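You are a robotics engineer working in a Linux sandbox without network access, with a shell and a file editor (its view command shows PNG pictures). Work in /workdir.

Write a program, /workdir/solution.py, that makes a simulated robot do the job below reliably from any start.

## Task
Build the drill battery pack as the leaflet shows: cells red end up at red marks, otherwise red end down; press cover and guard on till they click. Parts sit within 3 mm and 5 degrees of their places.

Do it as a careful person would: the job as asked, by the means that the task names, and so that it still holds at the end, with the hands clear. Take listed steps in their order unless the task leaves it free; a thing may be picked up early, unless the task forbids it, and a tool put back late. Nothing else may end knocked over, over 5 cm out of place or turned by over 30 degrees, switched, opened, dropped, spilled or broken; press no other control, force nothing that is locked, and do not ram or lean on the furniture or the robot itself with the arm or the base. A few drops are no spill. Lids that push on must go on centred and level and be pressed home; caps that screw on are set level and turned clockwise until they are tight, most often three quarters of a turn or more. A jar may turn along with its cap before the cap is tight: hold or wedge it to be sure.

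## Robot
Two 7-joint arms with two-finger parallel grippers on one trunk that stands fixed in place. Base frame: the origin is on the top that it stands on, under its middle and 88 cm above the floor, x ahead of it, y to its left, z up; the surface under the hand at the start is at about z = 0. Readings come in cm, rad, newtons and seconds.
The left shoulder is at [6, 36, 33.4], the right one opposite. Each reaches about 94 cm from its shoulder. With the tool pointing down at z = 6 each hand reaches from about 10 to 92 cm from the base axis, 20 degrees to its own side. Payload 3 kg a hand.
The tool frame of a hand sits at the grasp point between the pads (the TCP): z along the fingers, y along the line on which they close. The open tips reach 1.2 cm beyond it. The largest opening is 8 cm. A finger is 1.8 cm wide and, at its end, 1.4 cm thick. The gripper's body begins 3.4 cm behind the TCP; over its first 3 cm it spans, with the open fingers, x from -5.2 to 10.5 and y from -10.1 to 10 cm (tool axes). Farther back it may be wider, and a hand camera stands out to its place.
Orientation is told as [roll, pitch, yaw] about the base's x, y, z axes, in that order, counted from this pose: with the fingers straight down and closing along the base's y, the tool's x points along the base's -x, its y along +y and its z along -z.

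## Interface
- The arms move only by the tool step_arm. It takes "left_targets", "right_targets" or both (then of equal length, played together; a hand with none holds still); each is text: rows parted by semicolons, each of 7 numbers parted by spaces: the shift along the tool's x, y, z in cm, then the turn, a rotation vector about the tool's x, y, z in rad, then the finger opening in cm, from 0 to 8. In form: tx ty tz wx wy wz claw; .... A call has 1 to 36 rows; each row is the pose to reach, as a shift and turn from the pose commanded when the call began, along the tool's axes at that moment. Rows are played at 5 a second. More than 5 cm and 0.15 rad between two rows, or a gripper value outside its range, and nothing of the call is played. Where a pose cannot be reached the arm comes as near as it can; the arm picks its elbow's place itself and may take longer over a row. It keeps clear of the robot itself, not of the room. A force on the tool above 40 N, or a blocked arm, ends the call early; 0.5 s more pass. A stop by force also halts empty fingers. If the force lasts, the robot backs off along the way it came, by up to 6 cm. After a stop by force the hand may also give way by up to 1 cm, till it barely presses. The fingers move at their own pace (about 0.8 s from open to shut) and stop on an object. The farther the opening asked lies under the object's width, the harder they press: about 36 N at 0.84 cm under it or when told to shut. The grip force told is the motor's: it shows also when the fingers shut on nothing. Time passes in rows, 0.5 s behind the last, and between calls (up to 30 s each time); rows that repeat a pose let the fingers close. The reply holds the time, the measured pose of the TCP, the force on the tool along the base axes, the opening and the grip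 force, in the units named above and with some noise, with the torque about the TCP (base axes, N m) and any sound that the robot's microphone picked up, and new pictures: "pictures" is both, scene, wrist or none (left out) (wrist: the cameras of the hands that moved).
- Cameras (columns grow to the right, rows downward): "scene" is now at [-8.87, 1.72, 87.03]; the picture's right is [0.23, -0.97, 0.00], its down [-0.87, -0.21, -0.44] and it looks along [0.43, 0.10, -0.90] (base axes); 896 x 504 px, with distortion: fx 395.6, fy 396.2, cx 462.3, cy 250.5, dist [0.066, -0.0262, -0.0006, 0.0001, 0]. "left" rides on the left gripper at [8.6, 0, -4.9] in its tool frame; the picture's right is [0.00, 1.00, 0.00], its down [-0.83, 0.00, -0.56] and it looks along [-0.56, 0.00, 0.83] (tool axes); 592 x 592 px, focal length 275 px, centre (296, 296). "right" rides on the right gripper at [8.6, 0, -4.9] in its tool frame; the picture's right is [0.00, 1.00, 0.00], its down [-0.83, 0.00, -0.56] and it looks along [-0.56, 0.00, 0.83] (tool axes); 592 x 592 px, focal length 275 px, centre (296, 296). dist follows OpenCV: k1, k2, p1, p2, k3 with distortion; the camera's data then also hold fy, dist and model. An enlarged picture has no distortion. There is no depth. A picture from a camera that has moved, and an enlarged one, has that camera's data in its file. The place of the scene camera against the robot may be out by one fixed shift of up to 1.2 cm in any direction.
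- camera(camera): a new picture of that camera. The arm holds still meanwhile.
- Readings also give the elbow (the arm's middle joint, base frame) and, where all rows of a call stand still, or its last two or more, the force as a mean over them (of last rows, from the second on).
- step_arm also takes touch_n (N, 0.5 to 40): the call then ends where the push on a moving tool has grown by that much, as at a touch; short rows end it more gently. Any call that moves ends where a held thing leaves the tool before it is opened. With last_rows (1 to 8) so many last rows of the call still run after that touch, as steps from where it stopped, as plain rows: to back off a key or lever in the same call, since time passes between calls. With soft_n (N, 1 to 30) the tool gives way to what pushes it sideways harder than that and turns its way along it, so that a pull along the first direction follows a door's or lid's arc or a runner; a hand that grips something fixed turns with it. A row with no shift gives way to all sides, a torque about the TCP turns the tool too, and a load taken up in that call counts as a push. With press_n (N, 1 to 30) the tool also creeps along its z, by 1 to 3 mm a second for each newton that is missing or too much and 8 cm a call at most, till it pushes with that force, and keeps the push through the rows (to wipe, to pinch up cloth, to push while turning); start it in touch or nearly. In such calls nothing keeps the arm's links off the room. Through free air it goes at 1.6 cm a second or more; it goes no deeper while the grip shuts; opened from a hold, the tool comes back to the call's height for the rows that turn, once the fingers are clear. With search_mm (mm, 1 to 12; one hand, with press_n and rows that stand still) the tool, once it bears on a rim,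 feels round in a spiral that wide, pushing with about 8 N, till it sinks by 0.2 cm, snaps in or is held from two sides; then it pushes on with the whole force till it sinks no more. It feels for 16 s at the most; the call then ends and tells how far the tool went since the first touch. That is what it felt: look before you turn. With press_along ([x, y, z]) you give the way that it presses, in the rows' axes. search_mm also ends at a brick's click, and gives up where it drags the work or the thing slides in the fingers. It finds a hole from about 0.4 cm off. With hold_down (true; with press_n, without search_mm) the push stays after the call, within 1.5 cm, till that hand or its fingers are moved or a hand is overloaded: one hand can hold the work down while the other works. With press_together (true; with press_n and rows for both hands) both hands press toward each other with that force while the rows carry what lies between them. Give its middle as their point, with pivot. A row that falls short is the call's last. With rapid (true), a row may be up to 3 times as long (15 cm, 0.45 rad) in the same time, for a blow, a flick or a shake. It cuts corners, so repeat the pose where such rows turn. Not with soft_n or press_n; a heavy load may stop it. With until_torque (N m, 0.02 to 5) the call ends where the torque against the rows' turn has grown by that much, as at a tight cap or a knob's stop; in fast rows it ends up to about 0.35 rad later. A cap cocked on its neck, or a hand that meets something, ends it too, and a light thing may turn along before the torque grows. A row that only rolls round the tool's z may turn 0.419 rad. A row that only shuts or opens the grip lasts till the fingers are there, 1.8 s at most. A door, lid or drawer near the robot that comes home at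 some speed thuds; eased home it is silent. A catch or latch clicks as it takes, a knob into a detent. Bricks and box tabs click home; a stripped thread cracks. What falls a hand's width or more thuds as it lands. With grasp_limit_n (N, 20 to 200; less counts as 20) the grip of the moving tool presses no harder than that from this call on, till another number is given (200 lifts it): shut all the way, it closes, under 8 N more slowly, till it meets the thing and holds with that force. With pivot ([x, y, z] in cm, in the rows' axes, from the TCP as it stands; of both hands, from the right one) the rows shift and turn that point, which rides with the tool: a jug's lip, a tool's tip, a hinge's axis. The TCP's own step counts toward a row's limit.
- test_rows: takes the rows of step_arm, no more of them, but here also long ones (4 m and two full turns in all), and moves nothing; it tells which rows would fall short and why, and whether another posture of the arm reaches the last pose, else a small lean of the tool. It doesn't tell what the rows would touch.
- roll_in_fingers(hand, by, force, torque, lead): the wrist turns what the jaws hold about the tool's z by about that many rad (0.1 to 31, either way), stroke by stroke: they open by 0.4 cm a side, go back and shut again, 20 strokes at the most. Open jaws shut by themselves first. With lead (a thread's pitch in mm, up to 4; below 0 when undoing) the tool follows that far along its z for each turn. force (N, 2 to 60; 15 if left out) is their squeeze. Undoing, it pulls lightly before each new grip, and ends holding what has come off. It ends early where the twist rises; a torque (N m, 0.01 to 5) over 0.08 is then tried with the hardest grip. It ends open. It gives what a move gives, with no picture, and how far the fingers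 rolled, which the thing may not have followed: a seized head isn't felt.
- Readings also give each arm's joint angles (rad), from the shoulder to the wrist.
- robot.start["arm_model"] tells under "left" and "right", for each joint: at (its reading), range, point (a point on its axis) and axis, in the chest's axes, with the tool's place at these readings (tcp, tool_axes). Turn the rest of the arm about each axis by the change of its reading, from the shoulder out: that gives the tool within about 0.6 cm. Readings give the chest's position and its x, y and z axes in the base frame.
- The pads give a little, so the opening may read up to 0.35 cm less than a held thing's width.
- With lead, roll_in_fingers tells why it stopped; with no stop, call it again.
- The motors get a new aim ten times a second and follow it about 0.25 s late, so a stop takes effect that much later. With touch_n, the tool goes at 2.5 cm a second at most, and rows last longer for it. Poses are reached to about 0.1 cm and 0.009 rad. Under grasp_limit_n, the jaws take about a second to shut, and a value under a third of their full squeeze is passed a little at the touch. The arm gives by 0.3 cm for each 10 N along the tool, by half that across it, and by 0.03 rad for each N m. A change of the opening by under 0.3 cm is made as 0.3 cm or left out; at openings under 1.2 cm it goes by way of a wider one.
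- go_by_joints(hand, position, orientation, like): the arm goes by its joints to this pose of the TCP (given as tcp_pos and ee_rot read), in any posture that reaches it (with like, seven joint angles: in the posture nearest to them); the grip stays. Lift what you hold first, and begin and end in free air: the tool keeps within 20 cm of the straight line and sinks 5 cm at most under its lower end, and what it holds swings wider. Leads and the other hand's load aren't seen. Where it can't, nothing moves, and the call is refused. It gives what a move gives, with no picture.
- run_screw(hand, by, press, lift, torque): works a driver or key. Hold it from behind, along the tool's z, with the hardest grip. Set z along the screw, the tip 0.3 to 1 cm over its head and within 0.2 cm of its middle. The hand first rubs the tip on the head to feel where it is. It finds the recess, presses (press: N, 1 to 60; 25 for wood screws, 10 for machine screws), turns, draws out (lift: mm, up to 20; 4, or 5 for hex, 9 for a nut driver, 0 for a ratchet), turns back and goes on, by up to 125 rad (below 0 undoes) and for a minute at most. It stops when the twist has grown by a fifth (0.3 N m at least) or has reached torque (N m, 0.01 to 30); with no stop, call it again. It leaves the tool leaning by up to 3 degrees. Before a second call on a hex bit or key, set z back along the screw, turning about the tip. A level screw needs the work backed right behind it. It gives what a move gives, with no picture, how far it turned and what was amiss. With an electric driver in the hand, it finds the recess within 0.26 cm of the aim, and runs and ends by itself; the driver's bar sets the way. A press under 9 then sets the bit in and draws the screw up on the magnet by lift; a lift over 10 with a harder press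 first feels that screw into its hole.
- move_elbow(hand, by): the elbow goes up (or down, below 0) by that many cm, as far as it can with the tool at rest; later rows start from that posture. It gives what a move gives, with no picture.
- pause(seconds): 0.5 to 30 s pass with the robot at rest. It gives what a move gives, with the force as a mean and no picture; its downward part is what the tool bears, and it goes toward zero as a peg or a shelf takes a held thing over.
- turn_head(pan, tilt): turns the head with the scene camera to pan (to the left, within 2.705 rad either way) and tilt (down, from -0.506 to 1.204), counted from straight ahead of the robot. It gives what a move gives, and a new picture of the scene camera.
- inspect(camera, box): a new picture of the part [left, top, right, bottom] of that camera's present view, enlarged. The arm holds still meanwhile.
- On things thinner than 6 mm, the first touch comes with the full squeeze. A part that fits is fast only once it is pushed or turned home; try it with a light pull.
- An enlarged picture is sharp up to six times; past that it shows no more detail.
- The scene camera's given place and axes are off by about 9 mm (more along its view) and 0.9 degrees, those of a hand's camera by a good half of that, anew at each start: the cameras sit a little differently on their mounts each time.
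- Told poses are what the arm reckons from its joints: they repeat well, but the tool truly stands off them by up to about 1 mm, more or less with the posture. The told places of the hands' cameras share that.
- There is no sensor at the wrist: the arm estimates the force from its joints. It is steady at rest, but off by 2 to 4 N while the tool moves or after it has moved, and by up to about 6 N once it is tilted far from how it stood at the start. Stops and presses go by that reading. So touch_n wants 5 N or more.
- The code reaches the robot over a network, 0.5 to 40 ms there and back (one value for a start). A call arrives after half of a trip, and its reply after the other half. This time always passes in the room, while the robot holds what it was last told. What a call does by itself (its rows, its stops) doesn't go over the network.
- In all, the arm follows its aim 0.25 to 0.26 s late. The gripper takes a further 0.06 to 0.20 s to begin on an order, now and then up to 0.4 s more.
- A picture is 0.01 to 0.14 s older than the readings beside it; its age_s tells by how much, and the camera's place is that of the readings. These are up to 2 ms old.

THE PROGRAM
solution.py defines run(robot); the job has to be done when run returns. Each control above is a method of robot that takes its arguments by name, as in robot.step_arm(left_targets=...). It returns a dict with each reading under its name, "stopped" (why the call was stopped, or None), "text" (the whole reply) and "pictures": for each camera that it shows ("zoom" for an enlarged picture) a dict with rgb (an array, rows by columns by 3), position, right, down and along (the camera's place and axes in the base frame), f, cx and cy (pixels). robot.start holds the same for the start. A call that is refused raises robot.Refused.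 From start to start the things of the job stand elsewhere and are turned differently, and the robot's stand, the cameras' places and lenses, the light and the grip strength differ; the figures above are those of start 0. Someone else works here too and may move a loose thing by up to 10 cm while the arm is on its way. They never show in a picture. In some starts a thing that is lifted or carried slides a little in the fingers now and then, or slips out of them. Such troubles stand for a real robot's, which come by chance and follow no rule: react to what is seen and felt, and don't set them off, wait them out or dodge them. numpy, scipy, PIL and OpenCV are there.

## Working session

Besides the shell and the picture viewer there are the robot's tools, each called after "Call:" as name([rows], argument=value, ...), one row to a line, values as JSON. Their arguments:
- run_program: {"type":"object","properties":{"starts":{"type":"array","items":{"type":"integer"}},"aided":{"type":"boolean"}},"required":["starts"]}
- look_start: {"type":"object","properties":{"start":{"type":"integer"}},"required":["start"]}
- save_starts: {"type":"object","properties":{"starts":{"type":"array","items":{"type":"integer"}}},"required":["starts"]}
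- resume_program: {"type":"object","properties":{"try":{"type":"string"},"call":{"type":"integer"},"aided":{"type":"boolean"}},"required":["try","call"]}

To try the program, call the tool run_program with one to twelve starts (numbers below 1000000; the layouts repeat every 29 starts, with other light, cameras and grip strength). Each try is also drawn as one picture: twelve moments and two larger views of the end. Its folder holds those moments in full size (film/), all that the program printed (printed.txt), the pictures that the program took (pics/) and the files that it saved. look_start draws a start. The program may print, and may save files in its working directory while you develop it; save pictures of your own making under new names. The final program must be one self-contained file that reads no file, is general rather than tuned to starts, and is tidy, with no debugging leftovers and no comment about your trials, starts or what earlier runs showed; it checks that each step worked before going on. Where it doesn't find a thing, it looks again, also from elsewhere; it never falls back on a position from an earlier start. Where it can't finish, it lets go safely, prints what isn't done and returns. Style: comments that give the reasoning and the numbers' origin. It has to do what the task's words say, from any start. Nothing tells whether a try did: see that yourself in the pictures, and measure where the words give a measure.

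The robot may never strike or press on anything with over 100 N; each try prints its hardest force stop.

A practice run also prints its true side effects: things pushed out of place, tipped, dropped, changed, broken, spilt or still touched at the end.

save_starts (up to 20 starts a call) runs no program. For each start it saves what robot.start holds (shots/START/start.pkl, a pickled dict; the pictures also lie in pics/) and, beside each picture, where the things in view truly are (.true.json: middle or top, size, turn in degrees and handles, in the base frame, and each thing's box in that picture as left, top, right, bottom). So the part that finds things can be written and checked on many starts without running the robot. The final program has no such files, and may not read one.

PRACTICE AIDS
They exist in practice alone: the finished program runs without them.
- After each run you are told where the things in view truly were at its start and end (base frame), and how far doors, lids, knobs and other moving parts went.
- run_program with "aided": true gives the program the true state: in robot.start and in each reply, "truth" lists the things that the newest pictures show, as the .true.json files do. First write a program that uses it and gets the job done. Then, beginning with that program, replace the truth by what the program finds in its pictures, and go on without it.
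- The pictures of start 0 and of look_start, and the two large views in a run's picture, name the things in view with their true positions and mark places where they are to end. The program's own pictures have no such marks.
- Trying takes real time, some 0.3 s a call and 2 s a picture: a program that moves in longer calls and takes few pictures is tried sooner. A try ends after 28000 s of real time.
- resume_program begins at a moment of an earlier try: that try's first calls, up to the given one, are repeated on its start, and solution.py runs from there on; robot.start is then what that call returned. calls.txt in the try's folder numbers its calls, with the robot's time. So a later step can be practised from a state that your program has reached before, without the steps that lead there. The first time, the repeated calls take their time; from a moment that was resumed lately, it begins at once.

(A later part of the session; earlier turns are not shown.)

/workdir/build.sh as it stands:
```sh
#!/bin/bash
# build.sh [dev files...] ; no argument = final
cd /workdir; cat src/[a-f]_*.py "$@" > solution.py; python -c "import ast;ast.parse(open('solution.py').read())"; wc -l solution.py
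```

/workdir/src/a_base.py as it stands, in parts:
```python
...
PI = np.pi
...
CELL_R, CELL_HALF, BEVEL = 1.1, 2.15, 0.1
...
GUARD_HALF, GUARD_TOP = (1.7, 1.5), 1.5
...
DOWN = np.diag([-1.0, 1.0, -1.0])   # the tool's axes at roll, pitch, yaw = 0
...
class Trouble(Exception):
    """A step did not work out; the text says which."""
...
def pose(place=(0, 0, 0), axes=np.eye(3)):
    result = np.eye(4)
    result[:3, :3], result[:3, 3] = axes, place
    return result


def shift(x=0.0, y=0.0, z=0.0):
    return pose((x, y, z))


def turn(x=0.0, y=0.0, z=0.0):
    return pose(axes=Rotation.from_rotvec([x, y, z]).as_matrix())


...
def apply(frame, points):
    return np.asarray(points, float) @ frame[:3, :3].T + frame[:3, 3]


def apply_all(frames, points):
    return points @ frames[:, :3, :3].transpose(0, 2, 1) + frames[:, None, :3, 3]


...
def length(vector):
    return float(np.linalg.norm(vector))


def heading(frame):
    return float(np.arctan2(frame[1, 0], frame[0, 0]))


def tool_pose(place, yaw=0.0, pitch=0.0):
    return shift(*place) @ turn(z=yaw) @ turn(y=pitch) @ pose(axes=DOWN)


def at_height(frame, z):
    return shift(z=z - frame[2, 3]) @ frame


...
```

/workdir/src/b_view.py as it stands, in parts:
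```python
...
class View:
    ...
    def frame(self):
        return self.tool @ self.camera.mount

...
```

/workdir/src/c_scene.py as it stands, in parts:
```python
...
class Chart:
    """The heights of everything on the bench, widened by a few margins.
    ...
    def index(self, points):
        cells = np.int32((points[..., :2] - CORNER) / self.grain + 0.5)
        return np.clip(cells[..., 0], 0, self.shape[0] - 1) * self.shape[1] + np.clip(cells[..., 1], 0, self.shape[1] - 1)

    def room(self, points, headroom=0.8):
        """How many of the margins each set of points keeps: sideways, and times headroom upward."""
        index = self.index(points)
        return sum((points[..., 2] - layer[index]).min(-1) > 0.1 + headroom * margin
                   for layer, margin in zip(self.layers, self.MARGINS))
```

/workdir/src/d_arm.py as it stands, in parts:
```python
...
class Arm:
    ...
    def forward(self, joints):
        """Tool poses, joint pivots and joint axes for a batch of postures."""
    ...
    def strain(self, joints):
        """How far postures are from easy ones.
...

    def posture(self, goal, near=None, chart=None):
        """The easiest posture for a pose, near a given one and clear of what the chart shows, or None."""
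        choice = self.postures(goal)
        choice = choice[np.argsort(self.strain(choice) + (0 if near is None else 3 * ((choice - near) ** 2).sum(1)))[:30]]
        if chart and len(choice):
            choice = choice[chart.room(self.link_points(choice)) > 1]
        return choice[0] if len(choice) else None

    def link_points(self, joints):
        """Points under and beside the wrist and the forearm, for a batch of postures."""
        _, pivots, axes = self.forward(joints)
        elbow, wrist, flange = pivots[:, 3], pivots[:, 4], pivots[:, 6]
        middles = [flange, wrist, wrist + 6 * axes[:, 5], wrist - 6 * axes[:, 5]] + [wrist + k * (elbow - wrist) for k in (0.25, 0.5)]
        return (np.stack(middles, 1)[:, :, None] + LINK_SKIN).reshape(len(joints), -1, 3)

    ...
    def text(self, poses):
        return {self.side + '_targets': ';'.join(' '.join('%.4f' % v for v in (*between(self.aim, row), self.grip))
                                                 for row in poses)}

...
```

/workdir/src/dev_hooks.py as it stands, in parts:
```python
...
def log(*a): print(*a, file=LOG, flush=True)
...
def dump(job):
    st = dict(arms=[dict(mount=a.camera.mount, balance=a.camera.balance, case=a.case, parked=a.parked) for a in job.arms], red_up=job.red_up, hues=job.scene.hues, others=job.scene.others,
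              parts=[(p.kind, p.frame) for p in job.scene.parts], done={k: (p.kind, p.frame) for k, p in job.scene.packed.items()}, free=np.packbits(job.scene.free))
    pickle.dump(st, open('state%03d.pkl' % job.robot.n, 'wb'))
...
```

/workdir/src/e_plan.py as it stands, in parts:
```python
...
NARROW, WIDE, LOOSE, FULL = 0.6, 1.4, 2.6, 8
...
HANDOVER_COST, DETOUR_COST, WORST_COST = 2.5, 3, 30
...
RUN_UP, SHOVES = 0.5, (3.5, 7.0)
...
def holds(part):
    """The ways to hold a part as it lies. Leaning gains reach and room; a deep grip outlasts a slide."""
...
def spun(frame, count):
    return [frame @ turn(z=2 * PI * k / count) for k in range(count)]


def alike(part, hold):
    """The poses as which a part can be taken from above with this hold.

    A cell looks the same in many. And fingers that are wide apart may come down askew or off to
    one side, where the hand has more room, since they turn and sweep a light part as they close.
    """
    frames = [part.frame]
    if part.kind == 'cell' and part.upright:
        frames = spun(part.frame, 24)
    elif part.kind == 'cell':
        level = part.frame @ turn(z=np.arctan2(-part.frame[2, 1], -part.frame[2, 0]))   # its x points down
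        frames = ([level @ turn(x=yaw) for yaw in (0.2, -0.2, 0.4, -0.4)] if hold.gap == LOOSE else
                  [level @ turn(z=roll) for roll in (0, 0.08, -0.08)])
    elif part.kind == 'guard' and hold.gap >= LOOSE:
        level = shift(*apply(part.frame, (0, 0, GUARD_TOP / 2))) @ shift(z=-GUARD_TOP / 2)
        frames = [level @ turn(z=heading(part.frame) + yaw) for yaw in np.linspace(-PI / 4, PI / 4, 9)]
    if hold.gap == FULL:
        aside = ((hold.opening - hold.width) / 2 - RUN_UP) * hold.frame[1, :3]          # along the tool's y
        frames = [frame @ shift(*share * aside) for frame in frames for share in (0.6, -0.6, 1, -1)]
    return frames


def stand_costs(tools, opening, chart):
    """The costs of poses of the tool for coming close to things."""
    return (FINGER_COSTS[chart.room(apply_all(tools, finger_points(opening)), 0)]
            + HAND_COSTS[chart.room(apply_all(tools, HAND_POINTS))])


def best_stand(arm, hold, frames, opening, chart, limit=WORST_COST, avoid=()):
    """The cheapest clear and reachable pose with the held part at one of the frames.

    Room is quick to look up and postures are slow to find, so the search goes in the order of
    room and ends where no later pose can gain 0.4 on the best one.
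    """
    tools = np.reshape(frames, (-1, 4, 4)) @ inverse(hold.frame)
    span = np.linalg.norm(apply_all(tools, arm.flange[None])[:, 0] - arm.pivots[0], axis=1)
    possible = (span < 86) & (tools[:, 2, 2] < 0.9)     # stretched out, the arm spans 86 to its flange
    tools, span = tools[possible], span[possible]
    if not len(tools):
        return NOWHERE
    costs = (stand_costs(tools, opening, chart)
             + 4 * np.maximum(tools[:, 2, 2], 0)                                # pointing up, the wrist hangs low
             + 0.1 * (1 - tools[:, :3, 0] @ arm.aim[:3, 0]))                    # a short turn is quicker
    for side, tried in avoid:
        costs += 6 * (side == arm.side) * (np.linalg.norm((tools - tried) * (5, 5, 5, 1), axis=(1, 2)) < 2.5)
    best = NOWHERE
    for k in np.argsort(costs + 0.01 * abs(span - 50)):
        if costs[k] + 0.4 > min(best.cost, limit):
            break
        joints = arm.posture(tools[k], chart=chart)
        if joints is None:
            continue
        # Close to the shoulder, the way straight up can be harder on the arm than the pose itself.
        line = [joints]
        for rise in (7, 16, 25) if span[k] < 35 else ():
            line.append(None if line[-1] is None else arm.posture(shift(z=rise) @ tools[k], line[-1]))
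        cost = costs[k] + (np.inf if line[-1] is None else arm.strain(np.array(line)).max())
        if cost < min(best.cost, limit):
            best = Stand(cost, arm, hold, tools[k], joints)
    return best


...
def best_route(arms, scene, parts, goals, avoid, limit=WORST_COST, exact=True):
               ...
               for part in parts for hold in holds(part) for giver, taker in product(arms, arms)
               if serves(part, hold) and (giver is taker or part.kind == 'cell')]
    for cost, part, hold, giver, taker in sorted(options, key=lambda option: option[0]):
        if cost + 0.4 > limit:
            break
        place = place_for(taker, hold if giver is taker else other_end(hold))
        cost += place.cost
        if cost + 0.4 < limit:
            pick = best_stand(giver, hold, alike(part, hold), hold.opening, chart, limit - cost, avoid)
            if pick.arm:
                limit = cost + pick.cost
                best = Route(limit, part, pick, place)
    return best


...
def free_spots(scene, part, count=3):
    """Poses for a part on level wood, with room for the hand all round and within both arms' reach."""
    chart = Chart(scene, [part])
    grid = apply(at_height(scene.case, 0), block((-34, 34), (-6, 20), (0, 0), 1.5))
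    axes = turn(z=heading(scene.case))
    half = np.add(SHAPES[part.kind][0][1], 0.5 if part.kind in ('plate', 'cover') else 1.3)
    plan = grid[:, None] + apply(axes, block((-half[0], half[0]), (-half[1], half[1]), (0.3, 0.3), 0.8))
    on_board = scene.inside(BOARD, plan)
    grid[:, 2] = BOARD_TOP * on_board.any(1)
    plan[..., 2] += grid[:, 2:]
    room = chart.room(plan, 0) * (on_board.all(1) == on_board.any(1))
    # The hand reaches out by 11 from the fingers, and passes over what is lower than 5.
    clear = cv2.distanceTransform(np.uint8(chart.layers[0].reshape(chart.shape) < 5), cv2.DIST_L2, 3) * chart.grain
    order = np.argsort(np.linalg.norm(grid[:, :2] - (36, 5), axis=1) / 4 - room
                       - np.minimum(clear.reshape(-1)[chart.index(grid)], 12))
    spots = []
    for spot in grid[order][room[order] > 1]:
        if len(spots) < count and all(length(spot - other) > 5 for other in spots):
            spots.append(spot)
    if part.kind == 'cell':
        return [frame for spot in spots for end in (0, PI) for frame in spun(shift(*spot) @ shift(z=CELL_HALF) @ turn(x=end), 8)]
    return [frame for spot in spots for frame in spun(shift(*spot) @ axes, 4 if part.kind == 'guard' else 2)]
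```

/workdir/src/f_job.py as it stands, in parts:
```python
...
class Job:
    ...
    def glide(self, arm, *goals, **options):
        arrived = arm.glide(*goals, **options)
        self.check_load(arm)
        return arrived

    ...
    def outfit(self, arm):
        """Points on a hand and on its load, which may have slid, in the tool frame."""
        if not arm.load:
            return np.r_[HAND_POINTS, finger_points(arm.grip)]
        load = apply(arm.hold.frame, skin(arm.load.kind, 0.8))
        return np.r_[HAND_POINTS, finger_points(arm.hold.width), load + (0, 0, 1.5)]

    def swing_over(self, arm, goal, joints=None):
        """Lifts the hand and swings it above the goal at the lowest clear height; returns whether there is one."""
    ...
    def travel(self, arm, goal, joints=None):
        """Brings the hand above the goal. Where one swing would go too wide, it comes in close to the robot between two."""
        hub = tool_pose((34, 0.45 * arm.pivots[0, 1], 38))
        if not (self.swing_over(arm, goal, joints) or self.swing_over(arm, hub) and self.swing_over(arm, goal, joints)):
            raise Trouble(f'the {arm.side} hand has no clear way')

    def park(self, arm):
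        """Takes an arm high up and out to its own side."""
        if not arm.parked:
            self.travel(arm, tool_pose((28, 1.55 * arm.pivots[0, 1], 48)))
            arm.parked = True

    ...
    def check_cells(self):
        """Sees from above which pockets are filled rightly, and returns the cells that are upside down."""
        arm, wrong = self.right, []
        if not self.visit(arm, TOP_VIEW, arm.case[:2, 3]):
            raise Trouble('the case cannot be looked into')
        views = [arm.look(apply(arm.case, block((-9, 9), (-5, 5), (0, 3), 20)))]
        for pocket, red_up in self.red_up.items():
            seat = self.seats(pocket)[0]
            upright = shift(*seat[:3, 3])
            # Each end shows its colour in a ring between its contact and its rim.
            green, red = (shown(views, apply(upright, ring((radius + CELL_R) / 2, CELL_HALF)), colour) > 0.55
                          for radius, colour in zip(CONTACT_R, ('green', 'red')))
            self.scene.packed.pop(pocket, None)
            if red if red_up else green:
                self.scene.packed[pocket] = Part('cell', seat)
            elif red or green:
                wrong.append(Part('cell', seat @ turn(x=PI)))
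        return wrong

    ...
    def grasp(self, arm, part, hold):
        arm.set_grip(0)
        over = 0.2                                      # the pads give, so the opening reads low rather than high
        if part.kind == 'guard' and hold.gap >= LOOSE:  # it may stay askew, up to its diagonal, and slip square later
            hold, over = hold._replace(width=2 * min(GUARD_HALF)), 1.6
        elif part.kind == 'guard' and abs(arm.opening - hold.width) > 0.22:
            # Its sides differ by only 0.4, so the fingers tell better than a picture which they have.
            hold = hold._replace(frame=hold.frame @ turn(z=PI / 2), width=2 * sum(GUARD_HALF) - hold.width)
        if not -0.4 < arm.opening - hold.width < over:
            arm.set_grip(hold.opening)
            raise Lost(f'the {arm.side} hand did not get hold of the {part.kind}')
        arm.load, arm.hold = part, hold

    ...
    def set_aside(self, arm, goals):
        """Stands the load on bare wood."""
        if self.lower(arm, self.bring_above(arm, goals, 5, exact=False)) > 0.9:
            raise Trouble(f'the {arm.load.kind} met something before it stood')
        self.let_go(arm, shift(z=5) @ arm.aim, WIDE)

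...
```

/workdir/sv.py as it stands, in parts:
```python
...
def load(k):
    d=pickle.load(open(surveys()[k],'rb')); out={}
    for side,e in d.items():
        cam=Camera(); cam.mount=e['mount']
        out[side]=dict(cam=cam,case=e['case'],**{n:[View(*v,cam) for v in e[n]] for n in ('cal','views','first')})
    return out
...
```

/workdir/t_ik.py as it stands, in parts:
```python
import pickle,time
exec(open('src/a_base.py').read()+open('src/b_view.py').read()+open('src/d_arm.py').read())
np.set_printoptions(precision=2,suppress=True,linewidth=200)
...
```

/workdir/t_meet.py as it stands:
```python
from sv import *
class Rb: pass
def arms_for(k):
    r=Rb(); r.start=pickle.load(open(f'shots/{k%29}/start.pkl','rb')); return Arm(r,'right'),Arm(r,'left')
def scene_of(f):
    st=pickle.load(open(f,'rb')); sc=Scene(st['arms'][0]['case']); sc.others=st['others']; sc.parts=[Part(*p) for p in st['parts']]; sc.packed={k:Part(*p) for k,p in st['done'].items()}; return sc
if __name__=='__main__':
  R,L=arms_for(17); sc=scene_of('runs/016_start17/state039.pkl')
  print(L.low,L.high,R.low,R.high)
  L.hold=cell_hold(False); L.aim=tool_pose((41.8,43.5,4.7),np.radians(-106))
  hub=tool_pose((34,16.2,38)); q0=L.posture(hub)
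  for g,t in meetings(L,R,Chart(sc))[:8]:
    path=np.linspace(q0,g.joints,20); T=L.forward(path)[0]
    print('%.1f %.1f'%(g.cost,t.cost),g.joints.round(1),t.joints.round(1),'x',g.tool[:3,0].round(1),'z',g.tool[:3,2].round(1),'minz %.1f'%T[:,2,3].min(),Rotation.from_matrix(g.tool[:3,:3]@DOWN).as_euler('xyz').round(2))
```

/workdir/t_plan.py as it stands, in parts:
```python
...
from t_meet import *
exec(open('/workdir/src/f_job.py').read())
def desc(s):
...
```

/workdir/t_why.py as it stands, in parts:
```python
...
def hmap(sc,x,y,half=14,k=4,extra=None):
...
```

```bash
cd /workdir && python - <<'E'
p='src/d_arm.py'; s=open(p).read()
s=s.replace('''    def posture(self, goal, near=None, chart=None):''','''    def crowding(self, joints):
        """The cost of a posture that brings the hand near an arm's base, where the robot keeps it off.

        Measured level from the base's axis, its own flange gets no nearer than 30, and the
        other arm's flange or wrist no nearer than 23; both bounds have 4 to spare here.
        """
        wrist, flange = self.forward(joints[None])[1][0, [4, 6], :2]
        own, other = self.pivots[0, :2], self.pivots[0, :2] * (1, -1)
        short = np.maximum([34 - length(flange - own), 27.5 - min(length(flange - other), length(wrist - other))], 0)
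        return short @ short / 4

    def posture(self, goal, near=None, chart=None):''')
open(p,'w').write(s)
p='src/e_plan.py'; s=open(p).read()
s=s.replace("""arm.strain(np.array(line)).max())
""","""arm.strain(np.array(line)).max() + arm.crowding(joints))
""")
s=s.replace("""    for side, tried in avoid:
        costs += 6 * (side == arm.side) * (np.linalg.norm((tools - tried) * (5, 5, 5, 1), axis=(1, 2)) < 2.5)
""","""    for side, tried in avoid:                           # after a failure, another turn of the hand, and then the other arm
        if side == arm.side:
            costs += 5 * (np.linalg.norm((tools - tried) * (5, 5, 5, 1), axis=(1, 2)) < 2.5)
            costs += 2 * (np.linalg.norm(tools[:, :3, 3] - tried[:3, 3], axis=1) < 4)
""")
open(p,'w').write(s)
p='src/f_job.py'; s=open(p).read()
s=s.replace("colour) > 0.55\n","colour) > 0.3\n")
s=s.replace("# Each end shows its colour in a ring between its contact and its rim.","# Each end shows its colour in a ring between its contact and its rim. Blur takes up to half of the thin green one.")
open(p,'w').write(s)
E
cat > t_way.py <<'E'
from t_plan import *
sc=scene_of('runs/026_start136/state040.pkl')
r=Rb(); r.start=pickle.load(open(f'shots/20/start.pkl','rb')); job=Job(r); job.scene=sc; R,L=job.arms
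part=min(sc.parts,key=lambda p:length(p.frame[:2,3]-(46,41)))
sc.parts=[p for p in sc.parts if p.kind!='cell' or p is part or p.frame[0,3]>45]
job.red_up={(c,r):(c%2==0)==(r<0) for r in (1,-1) for c in range(-2,3)}
hold=[h for h in holds(part) if h.gap==LOOSE and h.cost==3]
for h in hold:
    s=best_stand(L,h,alike(part,h),h.opening,Chart(sc))
    if s.arm: print(desc(s),s.tool[:3,3],s.joints); st=s
L.aim=L.tool=st.tool; L.joints=st.joints; L.load=part; L.hold=st.hold
R.aim=R.tool=tool_pose((28,-55.8,48))
chart=Chart(sc,[part]); pts=job.outfit(L)
hub=tool_pose((34,16.2,38))
for height in (16,22,30,40):
    start,end=(at_height(each,max(each[2,3],height)) for each in (L.aim,hub))
    first,last=L.posture(start,L.joints),L.posture(end,None)
    path=np.linspace(first,last,3+int(14*abs(last-first).max())); tools=L.forward(path)[0]; swept=apply_all(tools,pts)
    uw=np.linalg.norm(tools[:,None,:2,3]-tools[[0,-1],:2,3],axis=2).min(1)>12
    print(height,first.round(1),last.round(1),'maxx',swept[uw,:,0].max() if uw.any() else 0,swept[...,0].max(),chart.room(swept),chart.room(L.link_points(path)).min())
from t_why import hmap
cv2.imwrite('tmp/a.png',hmap(sc,46,38,22,2,apply(st.tool,pts))[:,:,::-1])
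E
python t_way.py; sed -n 213,222p runs/026_start136/log.txt | cut -c1-200
```

```text
L c1.8 tilt0.00 yaw158 gap2.6 [47.25  40.438  1.487] [-0.335  0.409  0.141  2.606 -0.407  0.142 -3.328]
L c0.4 tilt0.00 yaw-11 gap2.6 [45.148 41.052  1.489] [-0.119  0.375 -0.005  2.683  0.021  0.084 -0.328]
16 [-0.2 -0.1  0.1  2.7  0.   0.5 -0.3] [ 0.6 -0.7 -0.   2.6 -0.   1.2  0.6] maxx 52.129737946333854 53.74021843412807 [5 5 5 5 5 5 5 5 5 5 5 5 5 5 5 5] 5
22 [-0.2 -0.3  0.   2.7  0.   0.7 -0.3] [ 0.6 -0.7 -0.   2.6 -0.   1.2  0.6] maxx 51.20015485671662 53.29013487920368 [5 5 5 5 5 5 5 5 5 5 5 5 5 5 5 5] 5
30 [-0.2 -0.4  0.   2.6  0.   1.  -0.3] [ 0.6 -0.7 -0.   2.6 -0.   1.2  0.6] maxx 50.41728268670713 53.157357240481744 [5 5 5 5 5 5 5 5 5 5 5 5 5 5 5 5] 5
40 [-0.2 -0.5  0.   2.4  0.   1.3 -0.3] [ 0.6 -0.7 -0.   2.5 -0.   1.3  0.6] maxx 50.124361303420926 53.15735475726568 [5 5 5 5 5 5 5 5 5 5 5 5 5 5 5 5] 5
 route 8.1 cell [46.2 40.9  1.1] [ 1.    0.02 -0.  ] l c1.8 tilt0.00 yaw158 gap 2.6 -> r c0.8 tilt0.00 yaw-90
  #159 280.9 step l [25.84 12.93 29.96] o2.75 F [0.3, 0.6, -1.9] q [ 0.1 -1.   0.7  2.8  0.6  1.3 -1.2]  
  #160 284.6 go_b l [47.28 40.43 30.03] o2.75 F [-0.1, -0.9, -0.2] q [ 0.3 -0.4 -0.4  2.5 -0.2  1.  -3.5]  
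  #161 287.4 step l [47.25 40.42  7.5 ] o4.75 F [-1.1, -1.1, 0.1] q [-0.   0.2 -0.1  2.7  0.   0.3 -3.7]  
  #162 camera
  refit 0.99 [0.061 0.069 0.014] [-0.007 -0.    -0.   ]
  #164 290.7 step l [47.33 40.49  1.51] o4.75 F [2.0, -1.4, 1.3] q [-0.2  0.4  0.1  2.6 -0.2  0.1 -3.5] {'touch_n': 8} 
  #165 292.0 step l [47.33 40.49  1.5 ] o2.13 F [1.8, -1.1, 1.3] q [-0.2  0.4  0.1  2.6 -0.2  0.1 -3.5]  
 TROUBLE the left hand has no clear way
 TROUBLE the left hand has no clear way
```

View /workdir/tmp/a.png

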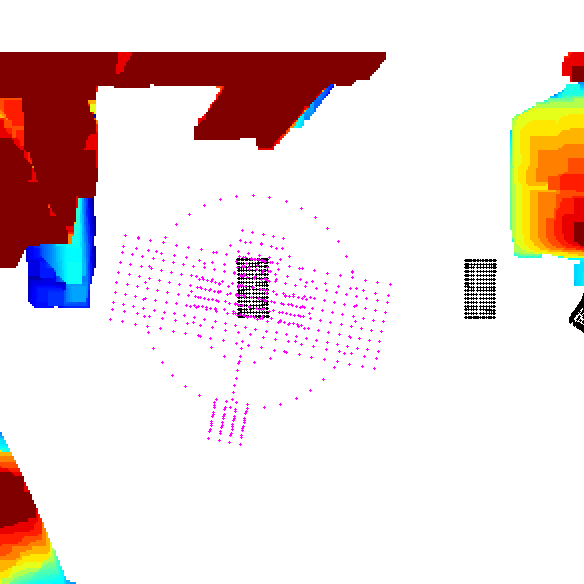

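```bash
cd /workdir && python - <<'E'
p='src/f_job.py'; s=open(p).read()
a=s.index('        """Brings the hand above the goal. Where one swing'); b=s.index("    def park(self")
s=s[:a]+'''        """Brings the hand above the goal. Where one swing would go too wide, it does its turning close to the robot."""
        hub = 34, 0.45 * arm.pivots[0, 1], 38
        stops = [(pose(hub, arm.aim[:3, :3]), arm.joints), (pose(hub, goal[:3, :3]), joints), (pose(hub, DOWN), None)]
        while not self.swing_over(arm, goal, joints):
            if not stops:
                raise Trouble(f'the {arm.side} hand has no clear way')
            self.swing_over(arm, *stops.pop(0))

'''+s[b:]
s=s.replace('"""Stands the load on bare wood."""','"""Sets the load down on bare wood."""').replace("met something before it stood","met something before it was down")
s=s.replace("hold, over = hold._replace(width=2 * min(GUARD_HALF)), 1.6","hold, over = hold._replace(width=2 * min(GUARD_HALF)), 1.6")
open(p,'w').write(s)
p='src/e_plan.py'; s=open(p).read()
a=s.index("def alike("); b=s.index("def stand_costs")
s=s[:a]+'''def alike(part, hold):
    """The poses as which a part can be taken from above with this hold, and their costs.

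    A cell looks the same in many. And fingers that are wide apart may come down askew or off to
    one side, where the hand has more room, since they turn and sweep a light part as they close.
    """
    ways = [(part.frame, 0)]
    if part.kind == 'cell' and part.upright:
        ways = [(frame, 0) for frame in spun(part.frame, 24)]
    elif part.kind == 'cell':
        level = part.frame @ turn(z=np.arctan2(-part.frame[2, 1], -part.frame[2, 0]))   # its x points down
        ways = ([(level @ turn(x=yaw), 6 * yaw ** 2) for yaw in (0.2, -0.2, 0.4, -0.4)] if hold.gap == LOOSE else
                [(level @ turn(z=roll), 0) for roll in (0, 0.08, -0.08)])
    elif part.kind == 'guard' and hold.gap >= LOOSE:    # far askew, it would jam on two corners and spring out later
        level = shift(*apply(part.frame, (0, 0, GUARD_TOP / 2))) @ shift(z=-GUARD_TOP / 2)
        ways = [(level @ turn(z=heading(part.frame) + yaw), 24 * yaw ** 2) for yaw in np.linspace(-0.6, 0.6, 13)]
    if hold.gap == FULL:
        aside = ((hold.opening - hold.width) / 2 - RUN_UP) * hold.frame[1, :3]          # along the tool's y
        ways = [(frame @ shift(*share * aside), cost) for frame, cost in ways for share in (0.6, -0.6, 1, -1)]
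    return zip(*ways)


'''+s[b:]
s=s.replace("def best_stand(arm, hold, frames, opening, chart, limit=WORST_COST, avoid=()):","def best_stand(arm, hold, frames, opening, chart, limit=WORST_COST, avoid=(), extras=0):")
s=s.replace('''    """The cheapest clear and reachable pose with the held part at one of the frames.
''','''    """The cheapest clear and reachable pose with the held part at one of the frames, which may cost extras.
''')
s=s.replace("    costs = (stand_costs(tools, opening, chart)\n","    costs = (stand_costs(tools, opening, chart) + np.broadcast_to(extras, possible.shape)[possible]\n")
s=s.replace("""            pick = best_stand(giver, hold, alike(part, hold), hold.opening, chart, limit - cost, avoid)
""","""            frames, extras = alike(part, hold)
            pick = best_stand(giver, hold, frames, hold.opening, chart, limit - cost, avoid, extras)
""")
s=s.replace("""        return [frame for spot in spots for end in (0, PI) for frame in spun(shift(*spot) @ shift(z=CELL_HALF) @ turn(x=end), 8)]
""","""        rests = shift(z=CELL_HALF), shift(z=CELL_HALF) @ turn(x=PI), shift(z=CELL_R) @ turn(y=PI / 2)
        return [frame @ rest for spot in spots for frame in spun(shift(*spot), 8) for rest in rests]
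""")
open(p,'w').write(s)
E
(python t_plan.py 32 49 42 51 52 119 136 0 2 30 34 35 36 37 > tmp/p0.txt 2>&1 & python t_plan.py 38 39 40 43 48 55 56 57 60 84 89 113 118 124 > tmp/p1.txt 2>&1; wait); cat tmp/p0.txt tmp/p1.txt | cut -c1-170
```

```text
Still running in the background as job /tmp/bash_jobs.1000/9c96e5de2e70 (pid 7368).
```

```bash
cd /workdir && cat tmp/p0.txt tmp/p1.txt | cut -c1-170
```

```text
3 11s
   5.3 cell (32,45) L c1.0 tilt0.65 yaw1 -> L c2.6 tilt0.65 yaw-90 [1s]
   15.4 guard (44,14 lying) R c5.8 tilt0.45 yaw14 gap2.6 -> R c0.4 tilt0.45 yaw-90 [3s]
     aside at [ 39.1 -10.6   0.9]
20 19s
   4.5 cell (37,49) L c1.6 tilt0.25 yaw-15 -> L c2.6 tilt0.25 yaw-90 [1s]
   FAIL guard no hand can take the guard
13 29s
   8.5 cell (37,51 lying) L c2.7 tilt0.32 yaw89 -> R c0.1 tilt0.00 yaw-90 meet 8 0.7 [10s]
     aside at [26.1 -1.8  3. ]
   18.1 cell (30,51 lying) L c10.3 tilt0.36 yaw91 gap8.0 -> R c1.0 tilt0.00 yaw-90 meet 7 0.8 [6s]
   11.4 guard (43,17) R c7.3 tilt0.65 yaw-155 -> R c0.1 tilt0.65 yaw0 [6s]
22 11s
   17.7 guard (43,9) R c9.9 tilt0.35 yaw25 gap8.0 -> R c0.3 tilt0.35 yaw0 [6s]
     aside at [33.4 -9.2  0.9]
23 13s
   4.7 cell (36,49) L c0.9 tilt0.25 yaw1 -> L c3.6 tilt0.25 yaw-90 [0s]
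   6.9 cell (44,21) L c1.1 tilt0.65 yaw105 -> R c1.6 tilt0.00 yaw-90 meet 13 1.7 [0s]
   6.5 cell (30,49) L c2.3 tilt0.65 yaw-15 -> L c2.5 tilt0.65 yaw-90 [0s]
   14.0 guard (41,14) R c3.7 tilt0.45 yaw-154 gap8.0 -> R c0.1 tilt0.45 yaw0 [5s]
     aside at [33.4 -9.2  0.9]
3 9s
   5.6 cell (32,45) L c1.3 tilt0.65 yaw-15 -> L c2.6 tilt0.65 yaw-90 [1s]
   14.6 guard (44,14 lying) R c5.8 tilt0.45 yaw14 gap2.6 -> R c0.6 tilt0.45 yaw-0 [3s]
     aside at [37.6 -6.2  0.9]
20 11s
   15.7 guard (44,15 lying) R c6.9 tilt0.45 yaw-16 gap2.6 -> R c0.6 tilt0.45 yaw0 [2s]
     aside at [37.7 -6.2  0.9]
0 17s
   4.3 cell (39,45) L c0.5 tilt0.25 yaw-75 -> L c3.6 tilt0.25 yaw-90 [1s]
   7.9 cell (43,17) L c2.2 tilt0.65 yaw-152 -> R c1.6 tilt0.00 yaw-90 meet 5 1.7 [1s]
   15.6 cell (32,51 lying) L c7.1 tilt0.25 yaw87 gap8.0 -> R c1.9 tilt0.00 yaw-90 meet 9 0.7 [5s]
   9.7 guard (42,5) R c3.3 tilt0.25 yaw34 gap2.6 -> R c0.2 tilt0.25 yaw0 [5s]
     aside at [37.7 -6.2  0.9]
2 249s
   8.2 cell (47,46 lying) L c1.9 tilt0.25 yaw23 gap2.6 -> R c0.7 tilt0.00 yaw-90 meet 8 1.2 [3s]
   13.5 cell (29,45) R c5.9 tilt0.65 yaw-62 -> L c3.5 tilt0.00 yaw-90 meet 5 1.7 [3s]
   13.8 cell (46,15 lying) L c4.2 tilt0.40 yaw-2 gap8.0 -> R c1.0 tilt0.00 yaw-90 meet 10 1.0 [0s]
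   20.9 guard (24,41) R c13.1 tilt0.35 yaw125 gap8.0 -> R c0.3 tilt0.35 yaw-0 [238s]
     aside at [33.4 -9.2  0.9]
1 22s
   11.1 guard (21,29) R c8.7 tilt0.65 yaw2 -> R c0.7 tilt0.65 yaw0 [13s]
5 12s
   8.0 cell (28,44) R c2.9 tilt0.65 yaw-45 -> R c3.4 tilt0.65 yaw-90 [2s]
   7.4 guard (44,44 lying) L c2.6 tilt0.34 yaw-164 -> L c0.1 tilt0.65 yaw0 [3s]
     aside at [27.6 -9.2  0.9]
6 15s
   10.4 cell (29,46) R c5.3 tilt0.65 yaw-88 -> R c3.4 tilt0.65 yaw-90 [2s]
   6.4 guard (43,21) R c4.0 tilt0.65 yaw177 -> R c0.7 tilt0.65 yaw0 [6s]
7 9s

8 16s
   11.6 cell (47,37 lying) L c4.6 tilt0.00 yaw-157 gap2.6 -> R c1.5 tilt0.00 yaw90 meet 8 1.0 [1s]
   14.8 cell (29,47 lying) R c9.2 tilt0.41 yaw93 -> L c0.9 tilt0.00 yaw-90 meet 9 1.3 [9s]
9 9s
   7.0 cell (32,45) L c1.2 tilt0.65 yaw-16 -> R c1.6 tilt0.00 yaw-90 meet 12 1.7 [2s]
   5.0 plate (21,-11) L c2.7 tilt0.21 yaw-123 -> L c2.0 tilt0.25 yaw-90 [1s]
   4.7 guard (43,39 lying) L c1.0 tilt0.11 yaw-1 -> L c0.2 tilt0.35 yaw-90 [1s]
     aside at [ 39.2 -10.6   0.9]
10 24s
   5.6 cell (46,13 lying) R c1.9 tilt0.36 yaw1 -> R c0.4 tilt0.36 yaw135 [12s]
     aside at [24.7 22.2  2. ]
   12.8 cell (25,22 lying) R c8.8 tilt0.00 yaw-45 -> L c1.5 tilt0.00 yaw-90 meet 7 1.0 [4s]
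   11.2 cell (31,41 lying) R c6.1 tilt0.32 yaw90 -> L c1.8 tilt0.00 yaw-90 meet 7 1.3 [3s]
11 12s
   11.1 cell (35,47 lying) L c3.4 tilt0.32 yaw87 gap8.0 -> R c1.0 tilt0.00 yaw-90 meet 6 1.3 [2s]
   4.6 guard (36,1) L c3.7 tilt0.25 yaw-8 -> L c0.7 tilt0.25 yaw-90 [2s]
14 65s
   5.0 cell (35,49) L c1.2 tilt0.25 yaw-14 -> L c3.6 tilt0.25 yaw-90 [0s]
   11.6 cell (29,49) L c5.8 tilt0.65 yaw-30 -> R c1.6 tilt0.00 yaw-90 meet 5 1.7 [1s]
   8.6 cell (46,42 lying) L c2.8 tilt0.33 yaw-3 -> R c1.9 tilt0.00 yaw-90 meet 8 0.8 [0s]
   22.2 guard (21,30 lying) R c12.1 tilt0.65 yaw-41 gap8.0 -> R c0.1 tilt0.65 yaw-0 [56s]
     aside at [33.4 -9.2  0.9]
19 40s
   6.8 cell (32,45) L c2.0 tilt0.65 yaw-30 -> R c0.7 tilt0.00 yaw-90 meet 5 1.7 [1s]
   9.0 cell (37,52 lying) L c2.9 tilt0.37 yaw91 -> R c1.0 tilt0.00 yaw-90 meet 8 0.8 [1s]
   19.5 guard (22,37) R c17.1 tilt0.65 yaw-57 -> R c0.7 tilt0.65 yaw90 [34s]
26 15s
   4.3 cell (43,45) L c0.4 tilt0.25 yaw-90 -> L c3.6 tilt0.25 yaw-90 [1s]
   7.8 cell (32,45) L c2.0 tilt0.65 yaw-31 -> R c1.6 tilt0.00 yaw-90 meet 11 1.7 [1s]
   16.9 cell (45,15 lying) L c7.0 tilt0.40 yaw3 gap8.0 -> R c1.9 tilt0.00 yaw-90 meet 7 1.3 [0s]
   17.4 guard (23,26) R c16.0 tilt0.45 yaw-112 -> R c0.7 tilt0.45 yaw-90 [9s]
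27 28s
   5.5 cell (32,45) L c1.3 tilt0.65 yaw-16 -> L c2.5 tilt0.65 yaw-90 [2s]
   24.6 guard (19,28 lying) R c16.7 tilt0.45 yaw-10 gap8.0 -> R c0.0 tilt0.45 yaw0 [21s]
     aside at [33.4 -9.2  0.9]
28 71s
   4.8 cell (32,45) L c0.5 tilt0.65 yaw1 -> L c2.6 tilt0.65 yaw-90 [1s]
   23.4 guard (21,31 lying) R c13.3 tilt0.65 yaw-55 gap8.0 -> R c0.1 tilt0.65 yaw0 [65s]
     aside at [33.4 -9.2  0.9]
```

```bash
cd /workdir && kill -- -$(cat /tmp/bash_jobs.1000/9c96e5de2e70/pid) 2>/dev/null; cat t_self.py; grep -h 'test_rows' runs/0*/log.txt | cut -c1-300 | sort | uniq | head -30; grep -h -B3 'no room to take the plate' runs/026_start118/log.txt | cut -c1-250; grep -h 'out of reach' runs/02*/log.txt | cut -c1-220 | head -30; python - <<'E'
from t_meet import *
R,L=arms_for(2); print(L.low,L.high,R.low,R.high,L.flange); print(L.pivots, L.axes)
E
```

```text
from t_why import *
import re
def num(s): return np.array([float(x) for x in s.split()])
def skel(a,q):
    t,p,ax=a.forward(np.atleast_2d(q)); return t,p,ax
def seg(P,a,b):
    d=b-a; t=np.clip(((P-a)@d)/(d@d),0,1); return np.linalg.norm(P-a-t[...,None]*d,axis=-1)
rows=[]
for f in sorted(glob.glob('runs/0[12]*_start*/log.txt')):
    if int(f[5:8])<16: continue
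    k=int(f.split('start')[1].split('/')[0]); arms={a.side[0]:a for a in arms_for(k)}; q={s:None for s in 'lr'}; T=dict(q)
    for l in open(f):
        m=re.match(r'  #(\d+) \S+ (go_b|step) (\w) \[(.*?)\] o.*? q \[(.*?)\](.*)',l)
        if m:
            s=m[3]; new=num(m[5]); o='l' if s=='r' else 'r'
            if q[s] is not None and q[o] is not None: rows.append((f,m[1],s,m[2]+('X' if 'meet the other' in m[6] else 'B' if 'out of reach' in m[6] else ''),q[s],new,q[o],T[s],num(m[4]),T[o]))
            q[s]=new; T[s]=num(m[4]); continue
        m=re.match(r'  go_by_joints REFUSED (.*?) (left|right) \[(.*?)\] \[(.*?)\] \[(.*?)\]',l)
        if m and 'no way' in m[1]:
            s=m[2][0]; o='l' if s=='r' else 'r'
            if q[s] is not None and q[o] is not None: rows.append((f,'-',s,'REF',q[s],num(m[5]),q[o],T[s],num(m[3]),T[o]))
pickle.dump(rows,open('tmp/self.pkl','wb')); print(len(rows),{t:sum(r[3]==t for r in rows) for t in set(r[3] for r in rows)})
  #263 test_rows right hand would fall short: row 2 (row 2: the arm would meet the robot's body; short by 3.6 cm and 0.0 rad; another posture of the arm reaches the last pose)
  #322 test_rows right hand would fall short: row 2 (row 2: joint 4 at its end (1 is at the shoulder); short by 3.6 cm and 0.0 rad; another posture of the arm reaches the last pose)
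  #262 camera
  refit 0.88 [-0.137 -0.05   0.038] [0.003 0.004 0.002]
  #263 test_rows right hand would fall short: row 2 (row 2: the arm would meet the robot's body; short by 3.6 cm and 0.0 rad; another posture of the arm reaches the last pose)
 TROUBLE there is no room to take the plate this way
--
  #321 camera
  refit 0.93 [ 0.066 -0.027  0.023] [-0.     0.002  0.003]
  #322 test_rows right hand would fall short: row 2 (row 2: joint 4 at its end (1 is at the shoulder); short by 3.6 cm and 0.0 rad; another posture of the arm reaches the last pose)
 TROUBLE there is no room to take the plate this way
  #6 12.2 step l [44.82 30.45  3.79] o8.00 F [0.5, -0.7, 1.1] q [ 0.4  0.5 -0.2  2.9 -0.  -0.6  0.2]  left hand out of reach, approached as far as the arm can: row 6 (row 6: joint 6 at its end (1 is at the shoulder); sho
  #11 20.5 step l [45.23 33.84  3.98] o8.00 F [1.8, -1.7, 2.8] q [ 0.2  0.4 -0.1  2.9  0.  -0.6  0.1]  left hand out of reach, approached as far as the arm can: row 5 (row 5: joint 6 at its end (1 is at the shoulder); sh
  #12 22.3 step l [45.25 35.03  3.71] o8.00 F [0.9, -2.9, 3.3] q [ 0.   0.4  0.   2.9  0.1 -0.6  0. ] {'touch_n': 8} left hand out of reach, approached as far as the arm can: row 6 (row 6: joint 6 at its end (1 is at the
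  #16 27.7 step l [45.21 38.7   4.07] o8.00 F [0.7, -0.1, 1.1] q [-0.2  0.4  0.1  2.9 -0.  -0.6 -0.1]  left hand out of reach, approached as far as the arm can: row 5 (row 5: joint 6 at its end (1 is at the shoulder); sh
  #17 29.4 step l [45.21 37.56  3.81] o8.00 F [1.0, 1.3, 0.6] q [-0.   0.4 -0.   2.9 -0.  -0.6  0. ] {'touch_n': 8} left hand out of reach, approached as far as the arm can: row 6 (row 6: joint 6 at its end (1 is at the 
  #22 38.0 step l [45.08 26.05  3.34] o8.00 F [6.5, -3.6, 24.0] q [ 0.7  0.5 -0.4  2.8 -0.  -0.4  0.4] {'touch_n': 8} left hand out of reach, approached as far as the arm can: row 8 (row 8: joint 6 at its end (1 is at th
  #206 403.8 step r [29.47 32.65 18.41] o3.64 F [-0.1, -1.7, 2.3] q [ 0.5  1.4  1.5  1.3 -1.5  1.6  1.5]  right hand out of reach, approached as far as the arm can: row 5 (row 5: the arm would meet the other arm; short b
  #207 408.0 step r [29.4  32.6  39.42] o3.64 F [1.1, -2.0, 1.1] q [ 0.6  1.1  1.6  1.  -1.3  1.9  1.4]  right hand out of reach, approached as far as the arm can: row 6 (row 6: the arm would meet the other arm; short by
  #208 413.7 step r [29.41 32.63 39.51] o3.64 F [2.7, -2.0, 0.8] q [ 0.7  1.1  1.6  1.  -1.3  1.9  1.4]  right hand out of reach, approached as far as the arm can: row 1 (row 1: the arm would meet the other arm; short by
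  #139 224.1 step r [23.94 31.67 32.87] o3.57 F [0.4, 1.8, -0.3] q [ 1.2  0.5  0.1  1.4 -0.   1.3  0.6]  right hand out of reach, approached as far as the arm can: row 3 (row 3: the arm would meet the other arm; short by
  #142 229.2 step r [23.96 31.68 34.7 ] o3.57 F [0.8, 2.6, 0.4] q [ 1.2  0.5  0.1  1.4 -0.   1.3 -1. ]  right hand out of reach, approached as far as the arm can: row 2 (row 2: the arm would meet the other arm; short by 
  #144 234.7 step r [23.92 31.74 17.87] o3.57 F [1.2, 1.2, 1.4] q [ 0.4  1.4  1.6  1.5 -1.4  1.6 -1. ]  right hand out of reach, approached as far as the arm can: row 5 (row 5: the arm would meet the other arm; short by 
  #147 244.3 step r [23.94 31.68 18.32] o3.57 F [0.3, 0.1, -0.6] q [ 0.4  1.3  1.5  1.5 -1.3  1.5 -1.5]  right hand out of reach, approached as far as the arm can: row 8 (row 8: the arm would meet the other arm; short by
  #150 253.8 step r [23.91 31.72 18.38] o3.57 F [2.4, 1.3, -0.5] q [ 0.4  1.3  1.5  1.5 -1.3  1.5 -2. ]  right hand out of reach, approached as far as the arm can: row 8 (row 8: the arm would meet the other arm; short by
[-2.862 -1.728 -2.862  0.105 -2.862 -0.576 -3.648] [2.862 1.728 2.862 3.037 2.862 3.124 2.077] [-2.862 -1.728 -2.862  0.105 -2.862 -0.576 -3.648] [2.862 1.728 2.862 3.037 2.862 3.124 2.077] [ -0.      0.004 -10.   ]
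[[  6.    35.99  33.4 ]
 [  6.    35.99  33.4 ]
 [-10.11  31.35  60.19]
 [ -3.42  33.37  64.57]
 [ 33.49  44.35  56.81]
 [ 33.49  44.35  56.81]
 [ 41.93  46.86  46.12]] [[ 0.     0.    -1.   ]
 [-0.277  0.961  0.   ]
 [ 0.51   0.147 -0.848]
 [-0.286  0.958 -0.006]
 [-0.879 -0.26   0.399]
 [-0.283  0.959  0.001]
 [ 0.    -0.001  1.   ]]
```

```bash
cd /workdir && cat > src/dev_x6.py <<'E'

def _run(robot):
    job = Job(robot); R, L = job.arms; out = []
    for arm in job.arms:
        if arm.aim[0, 3] > 40: arm.glide(shift(x=38 - arm.aim[0, 3]) @ arm.aim, pace=4)
    t0 = time.time()
    for arm, hub in ((L, (38, 26, 26)), (R, (36, 14, 26))):
        job.park(job.other(arm))
        for bearing in (-0.55, 0.1):
            for kind in ('pitch+', 'pitch-', 'roll'):
                aways = (0,) if arm is L else (0, -0.6)
                for away in aways:
                    yaw = bearing + away + {'pitch+': 0, 'pitch-': PI if arm is R else -PI, 'roll': PI / 2 if arm is R else -PI / 2}[kind]
                    job.travel(arm, tool_pose(hub, yaw)); arm.parked = False
                    for r0 in (13, 16, 19, 22, 25, 28, 31):
                        row = []
                        for t in (0, .25, .45, .65, .85, 1.05):
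                            p = np.array([6 + r0 * np.cos(bearing), 36 + r0 * np.sin(bearing), 2.4]); b = bearing + away
                            tool = shift(*p) @ turn(z=b) @ turn(y=t) @ turn(z=-b) @ tool_pose((0, 0, 0), yaw)
                            txt = robot.r.test_rows(**arm.text([at_height(tool, 24), at_height(tool, 16), at_height(tool, 8), tool]))['text']
                            out.append((arm.side, bearing, kind, away, r0, t, tool, arm.joints, txt))
                            row.append('.' if 'fall short' not in txt else 'O' if 'other arm' in txt else 'B' if 'body' in txt else txt.split('joint ')[1][0] if 'joint ' in txt else '?')
                        log(arm.side, bearing, kind, away, r0, ' '.join(row), '%.0f' % (time.time() - t0))
                    pickle.dump(out, open('reach.pkl', 'wb'))
E
./build.sh src/dev_hooks.py src/dev_x6.py
```

```text
1819 solution.py
```

Call:
run_program(starts=[2])

```text
start 2: the program ran to its end; ended at 92 s after 780 calls; force stops 0; side effects: none; picture: runs/027_start2/film.png
truly, at the start (base frame, cm): pack cell middle [28.9, 45.4, 3.1], turned -98.0 degrees; pack cell middle [32.3, 39.6, 3.1], turned 90.0 degrees; pack cell middle [32.3, 34.4, 3.1], turned -90.0 degrees; pack cell middle [32.3, 29.2, 3.1], turned -90.0 degrees; pack cell middle [32.3, 24.0, 3.1], turned 90.0 degrees; pack cell middle [47.0, 45.9, 1.1], turned 90.0 degrees; pack cell middle [42.6, 37.9, 3.1], turned -40.0 degrees; pack cell middle [38.5, 34.4, 3.1], turned 90.0 degrees; pack cell middle [38.5, 29.2, 3.1], turned 90.0 degrees; pack cell middle [46.0, 14.9, 1.1], turned 89.0 degrees; link plate middle [22.2, -9.1, 3.2], turned -164.0 degrees; pack cover middle [37.4, -9.2, 4.5], turned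 -90.0 degrees; contact guard middle [23.9, 41.4, 1.7], turned 108.0 degrees; tire inflator plug middle [69.7, 15.0, 20.0], turned -90.0 degrees; tire inflator air chuck middle [54.0, 2.0, 14.3], turned -90.0 degrees; ball pressurizer cap middle [65.0, 37.0, 22.8], turned 90.0 degrees
truly, at the end (base frame, cm): pack cell middle [28.9, 45.4, 3.1], turned -98.0 degrees; pack cell middle [32.3, 39.6, 3.1], turned 90.0 degrees; pack cell middle [32.3, 34.4, 3.1], turned -90.0 degrees; pack cell middle [32.3, 29.2, 3.1], turned -90.0 degrees; pack cell middle [32.3, 24.0, 3.1], turned 90.0 degrees; pack cell middle [47.0, 45.9, 1.1], turned 90.0 degrees; pack cell middle [42.6, 37.9, 3.1], turned -40.0 degrees; pack cell middle [38.5, 34.4, 3.1], turned 90.0 degrees; pack cell middle [38.5, 29.2, 3.1], turned 90.0 degrees; pack cell middle [46.0, 14.9, 1.1], turned 89.0 degrees; link plate middle [22.2, -9.1, 3.2], turned -164.0 degrees; pack cover middle [37.4, -9.2, 4.5], turned -90.0 degrees; contact guard middle [23.9, 41.4, 1.7], turned 108.0 degrees; tire inflator pressure dial middle [47.2, 15.5, 6.0], turned to 0.0 degrees (shut 0.0, open 120.0); tire inflator air chuck middle [54.0, 2.0, 14.3], turned -90.0 degrees; tire inflator start button middle [47.9, 10.0, 4.8], slid to -0.0 (shut 0.0, open 0.4)
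truly, parts that move: hydraulic press ram slides from 0 (shut) to 70 (open) mm: 0 at the start, 0 to 0 on the way, 0 at the end; tire inflator pressure dial turns from 0 (shut) to 120 (open) degrees: 0 at the start, 0 to 0 on the way, 0 at the end; arbor press lever turns from 0 (shut) to 110 (open) degrees: -0 at the start, -0 to -0 on the way, -0 at the end; tire inflator start button slides from 0 (shut) to 4 (open) mm: -0 at the start, -0 to -0 on the way, -0 at the end; bench vise moving jaw slides from -40 (shut) to 59 (open) mm: 0 at the start, 0 to 0 on the way, 0 at the end
```

```bash
cd /workdir; grep -v '^  #' runs/027_start2/log.txt | awk '{k=$1" "$2" "$3" "$4; if(k!=p){printf "\n%-26s",k; p=k}; printf " | %s:%s%s%s%s%s%s",$5,$6,$7,$8,$9,$10,$11}'; echo; tail -2 runs/027_start2/log.txt
```

```text
left -0.55 pitch+ 0        | 13:2BBBB. | 16:2BB... | 19:22.... | 22:2..... | 25:2..... | 28:...... | 31:......
left -0.55 pitch- 0        | 13:2BBB.. | 16:24B... | 19:2B.... | 22:2B.... | 25:B..... | 28:B..... | 31:......
left -0.55 roll 0          | 13:BBBBBB | 16:BBB... | 19:22.... | 22:2..... | 25:2..... | 28:...... | 31:......
left 0.1 pitch+ 0          | 13:2BBB.. | 16:2BB... | 19:BB.... | 22:B..... | 25:B..... | 28:...... | 31:......
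left 0.1 pitch- 0          | 13:22BB.. | 16:22B... | 19:2B.... | 22:2B.... | 25:B..... | 28:B..... | 31:......
left 0.1 roll 0            | 13:2BBBBB | 16:2BB... | 19:2B.... | 22:B..... | 25:B..... | 28:...... | 31:......
right -0.55 pitch+ 0       | 13:OOOOOO | 16:OOOOO. | 19:OOO... | 22:OO.... | 25:...... | 28:...... | 31:......
right -0.55 pitch+ -0.6    | 13:OOOOOO | 16:OOOOO. | 19:OOOO.. | 22:OOO... | 25:O..... | 28:...... | 31:......
right -0.55 pitch- 0       | 13:OOOOO. | 16:OO.... | 19:...... | 22:...... | 25:...... | 28:...... | 31:......
right -0.55 pitch- -0.6    | 13:OOOOOB | 16:OO.... | 19:O..... | 22:...... | 25:...... | 28:...... | 31:......
right -0.55 roll 0         | 13:OOOOOO | 16:OOOOO. | 19:OOOO.. | 22:O..... | 25:...... | 28:...... | 31:......
right -0.55 roll -0.6      | 13:OOOOOO | 16:OOOOO. | 19:O..... | 22:...... | 25:...... | 28:...... | 31:......
right 0.1 pitch+ 0         | 13:OOOO?? | 16:OOO??? | 19:OO.??? | 22:O.???? | 25:.????? | 28:.????? | 31:??????
right 0.1 pitch+ -0.6      | 13:OOOBBB | 16:OOO... | 19:OO.... | 22:O..... | 25:...... | 28:....?? | 31:??????
right 0.1 pitch- 0         | 13:OOO.?? | 16:OO.??? | 19:OO.??? | 22:O.???? | 25:.????? | 28:.????? | 31:??????
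right 0.1 pitch- -0.6      | 13:OOOBBB | 16:OO.... | 19:OO.... | 22:O..... | 25:...... | 28:.....? | 31:??????
right 0.1 roll 0           | 13:OOOOO? | 16:OOO??? | 19:OO.??? | 22:O.???? | 25:.????? | 28:.????? | 31:??????
right 0.1 roll -0.6        | 13:OOOBBB | 16:OOB... | 19:OO.... | 22:O..... | 25:...... | 28:.....? | 31:??????
END cpu 3                  | :
right 0.1 roll -0.6 31 ? ? ? ? ? ? 347
END cpu 3
```

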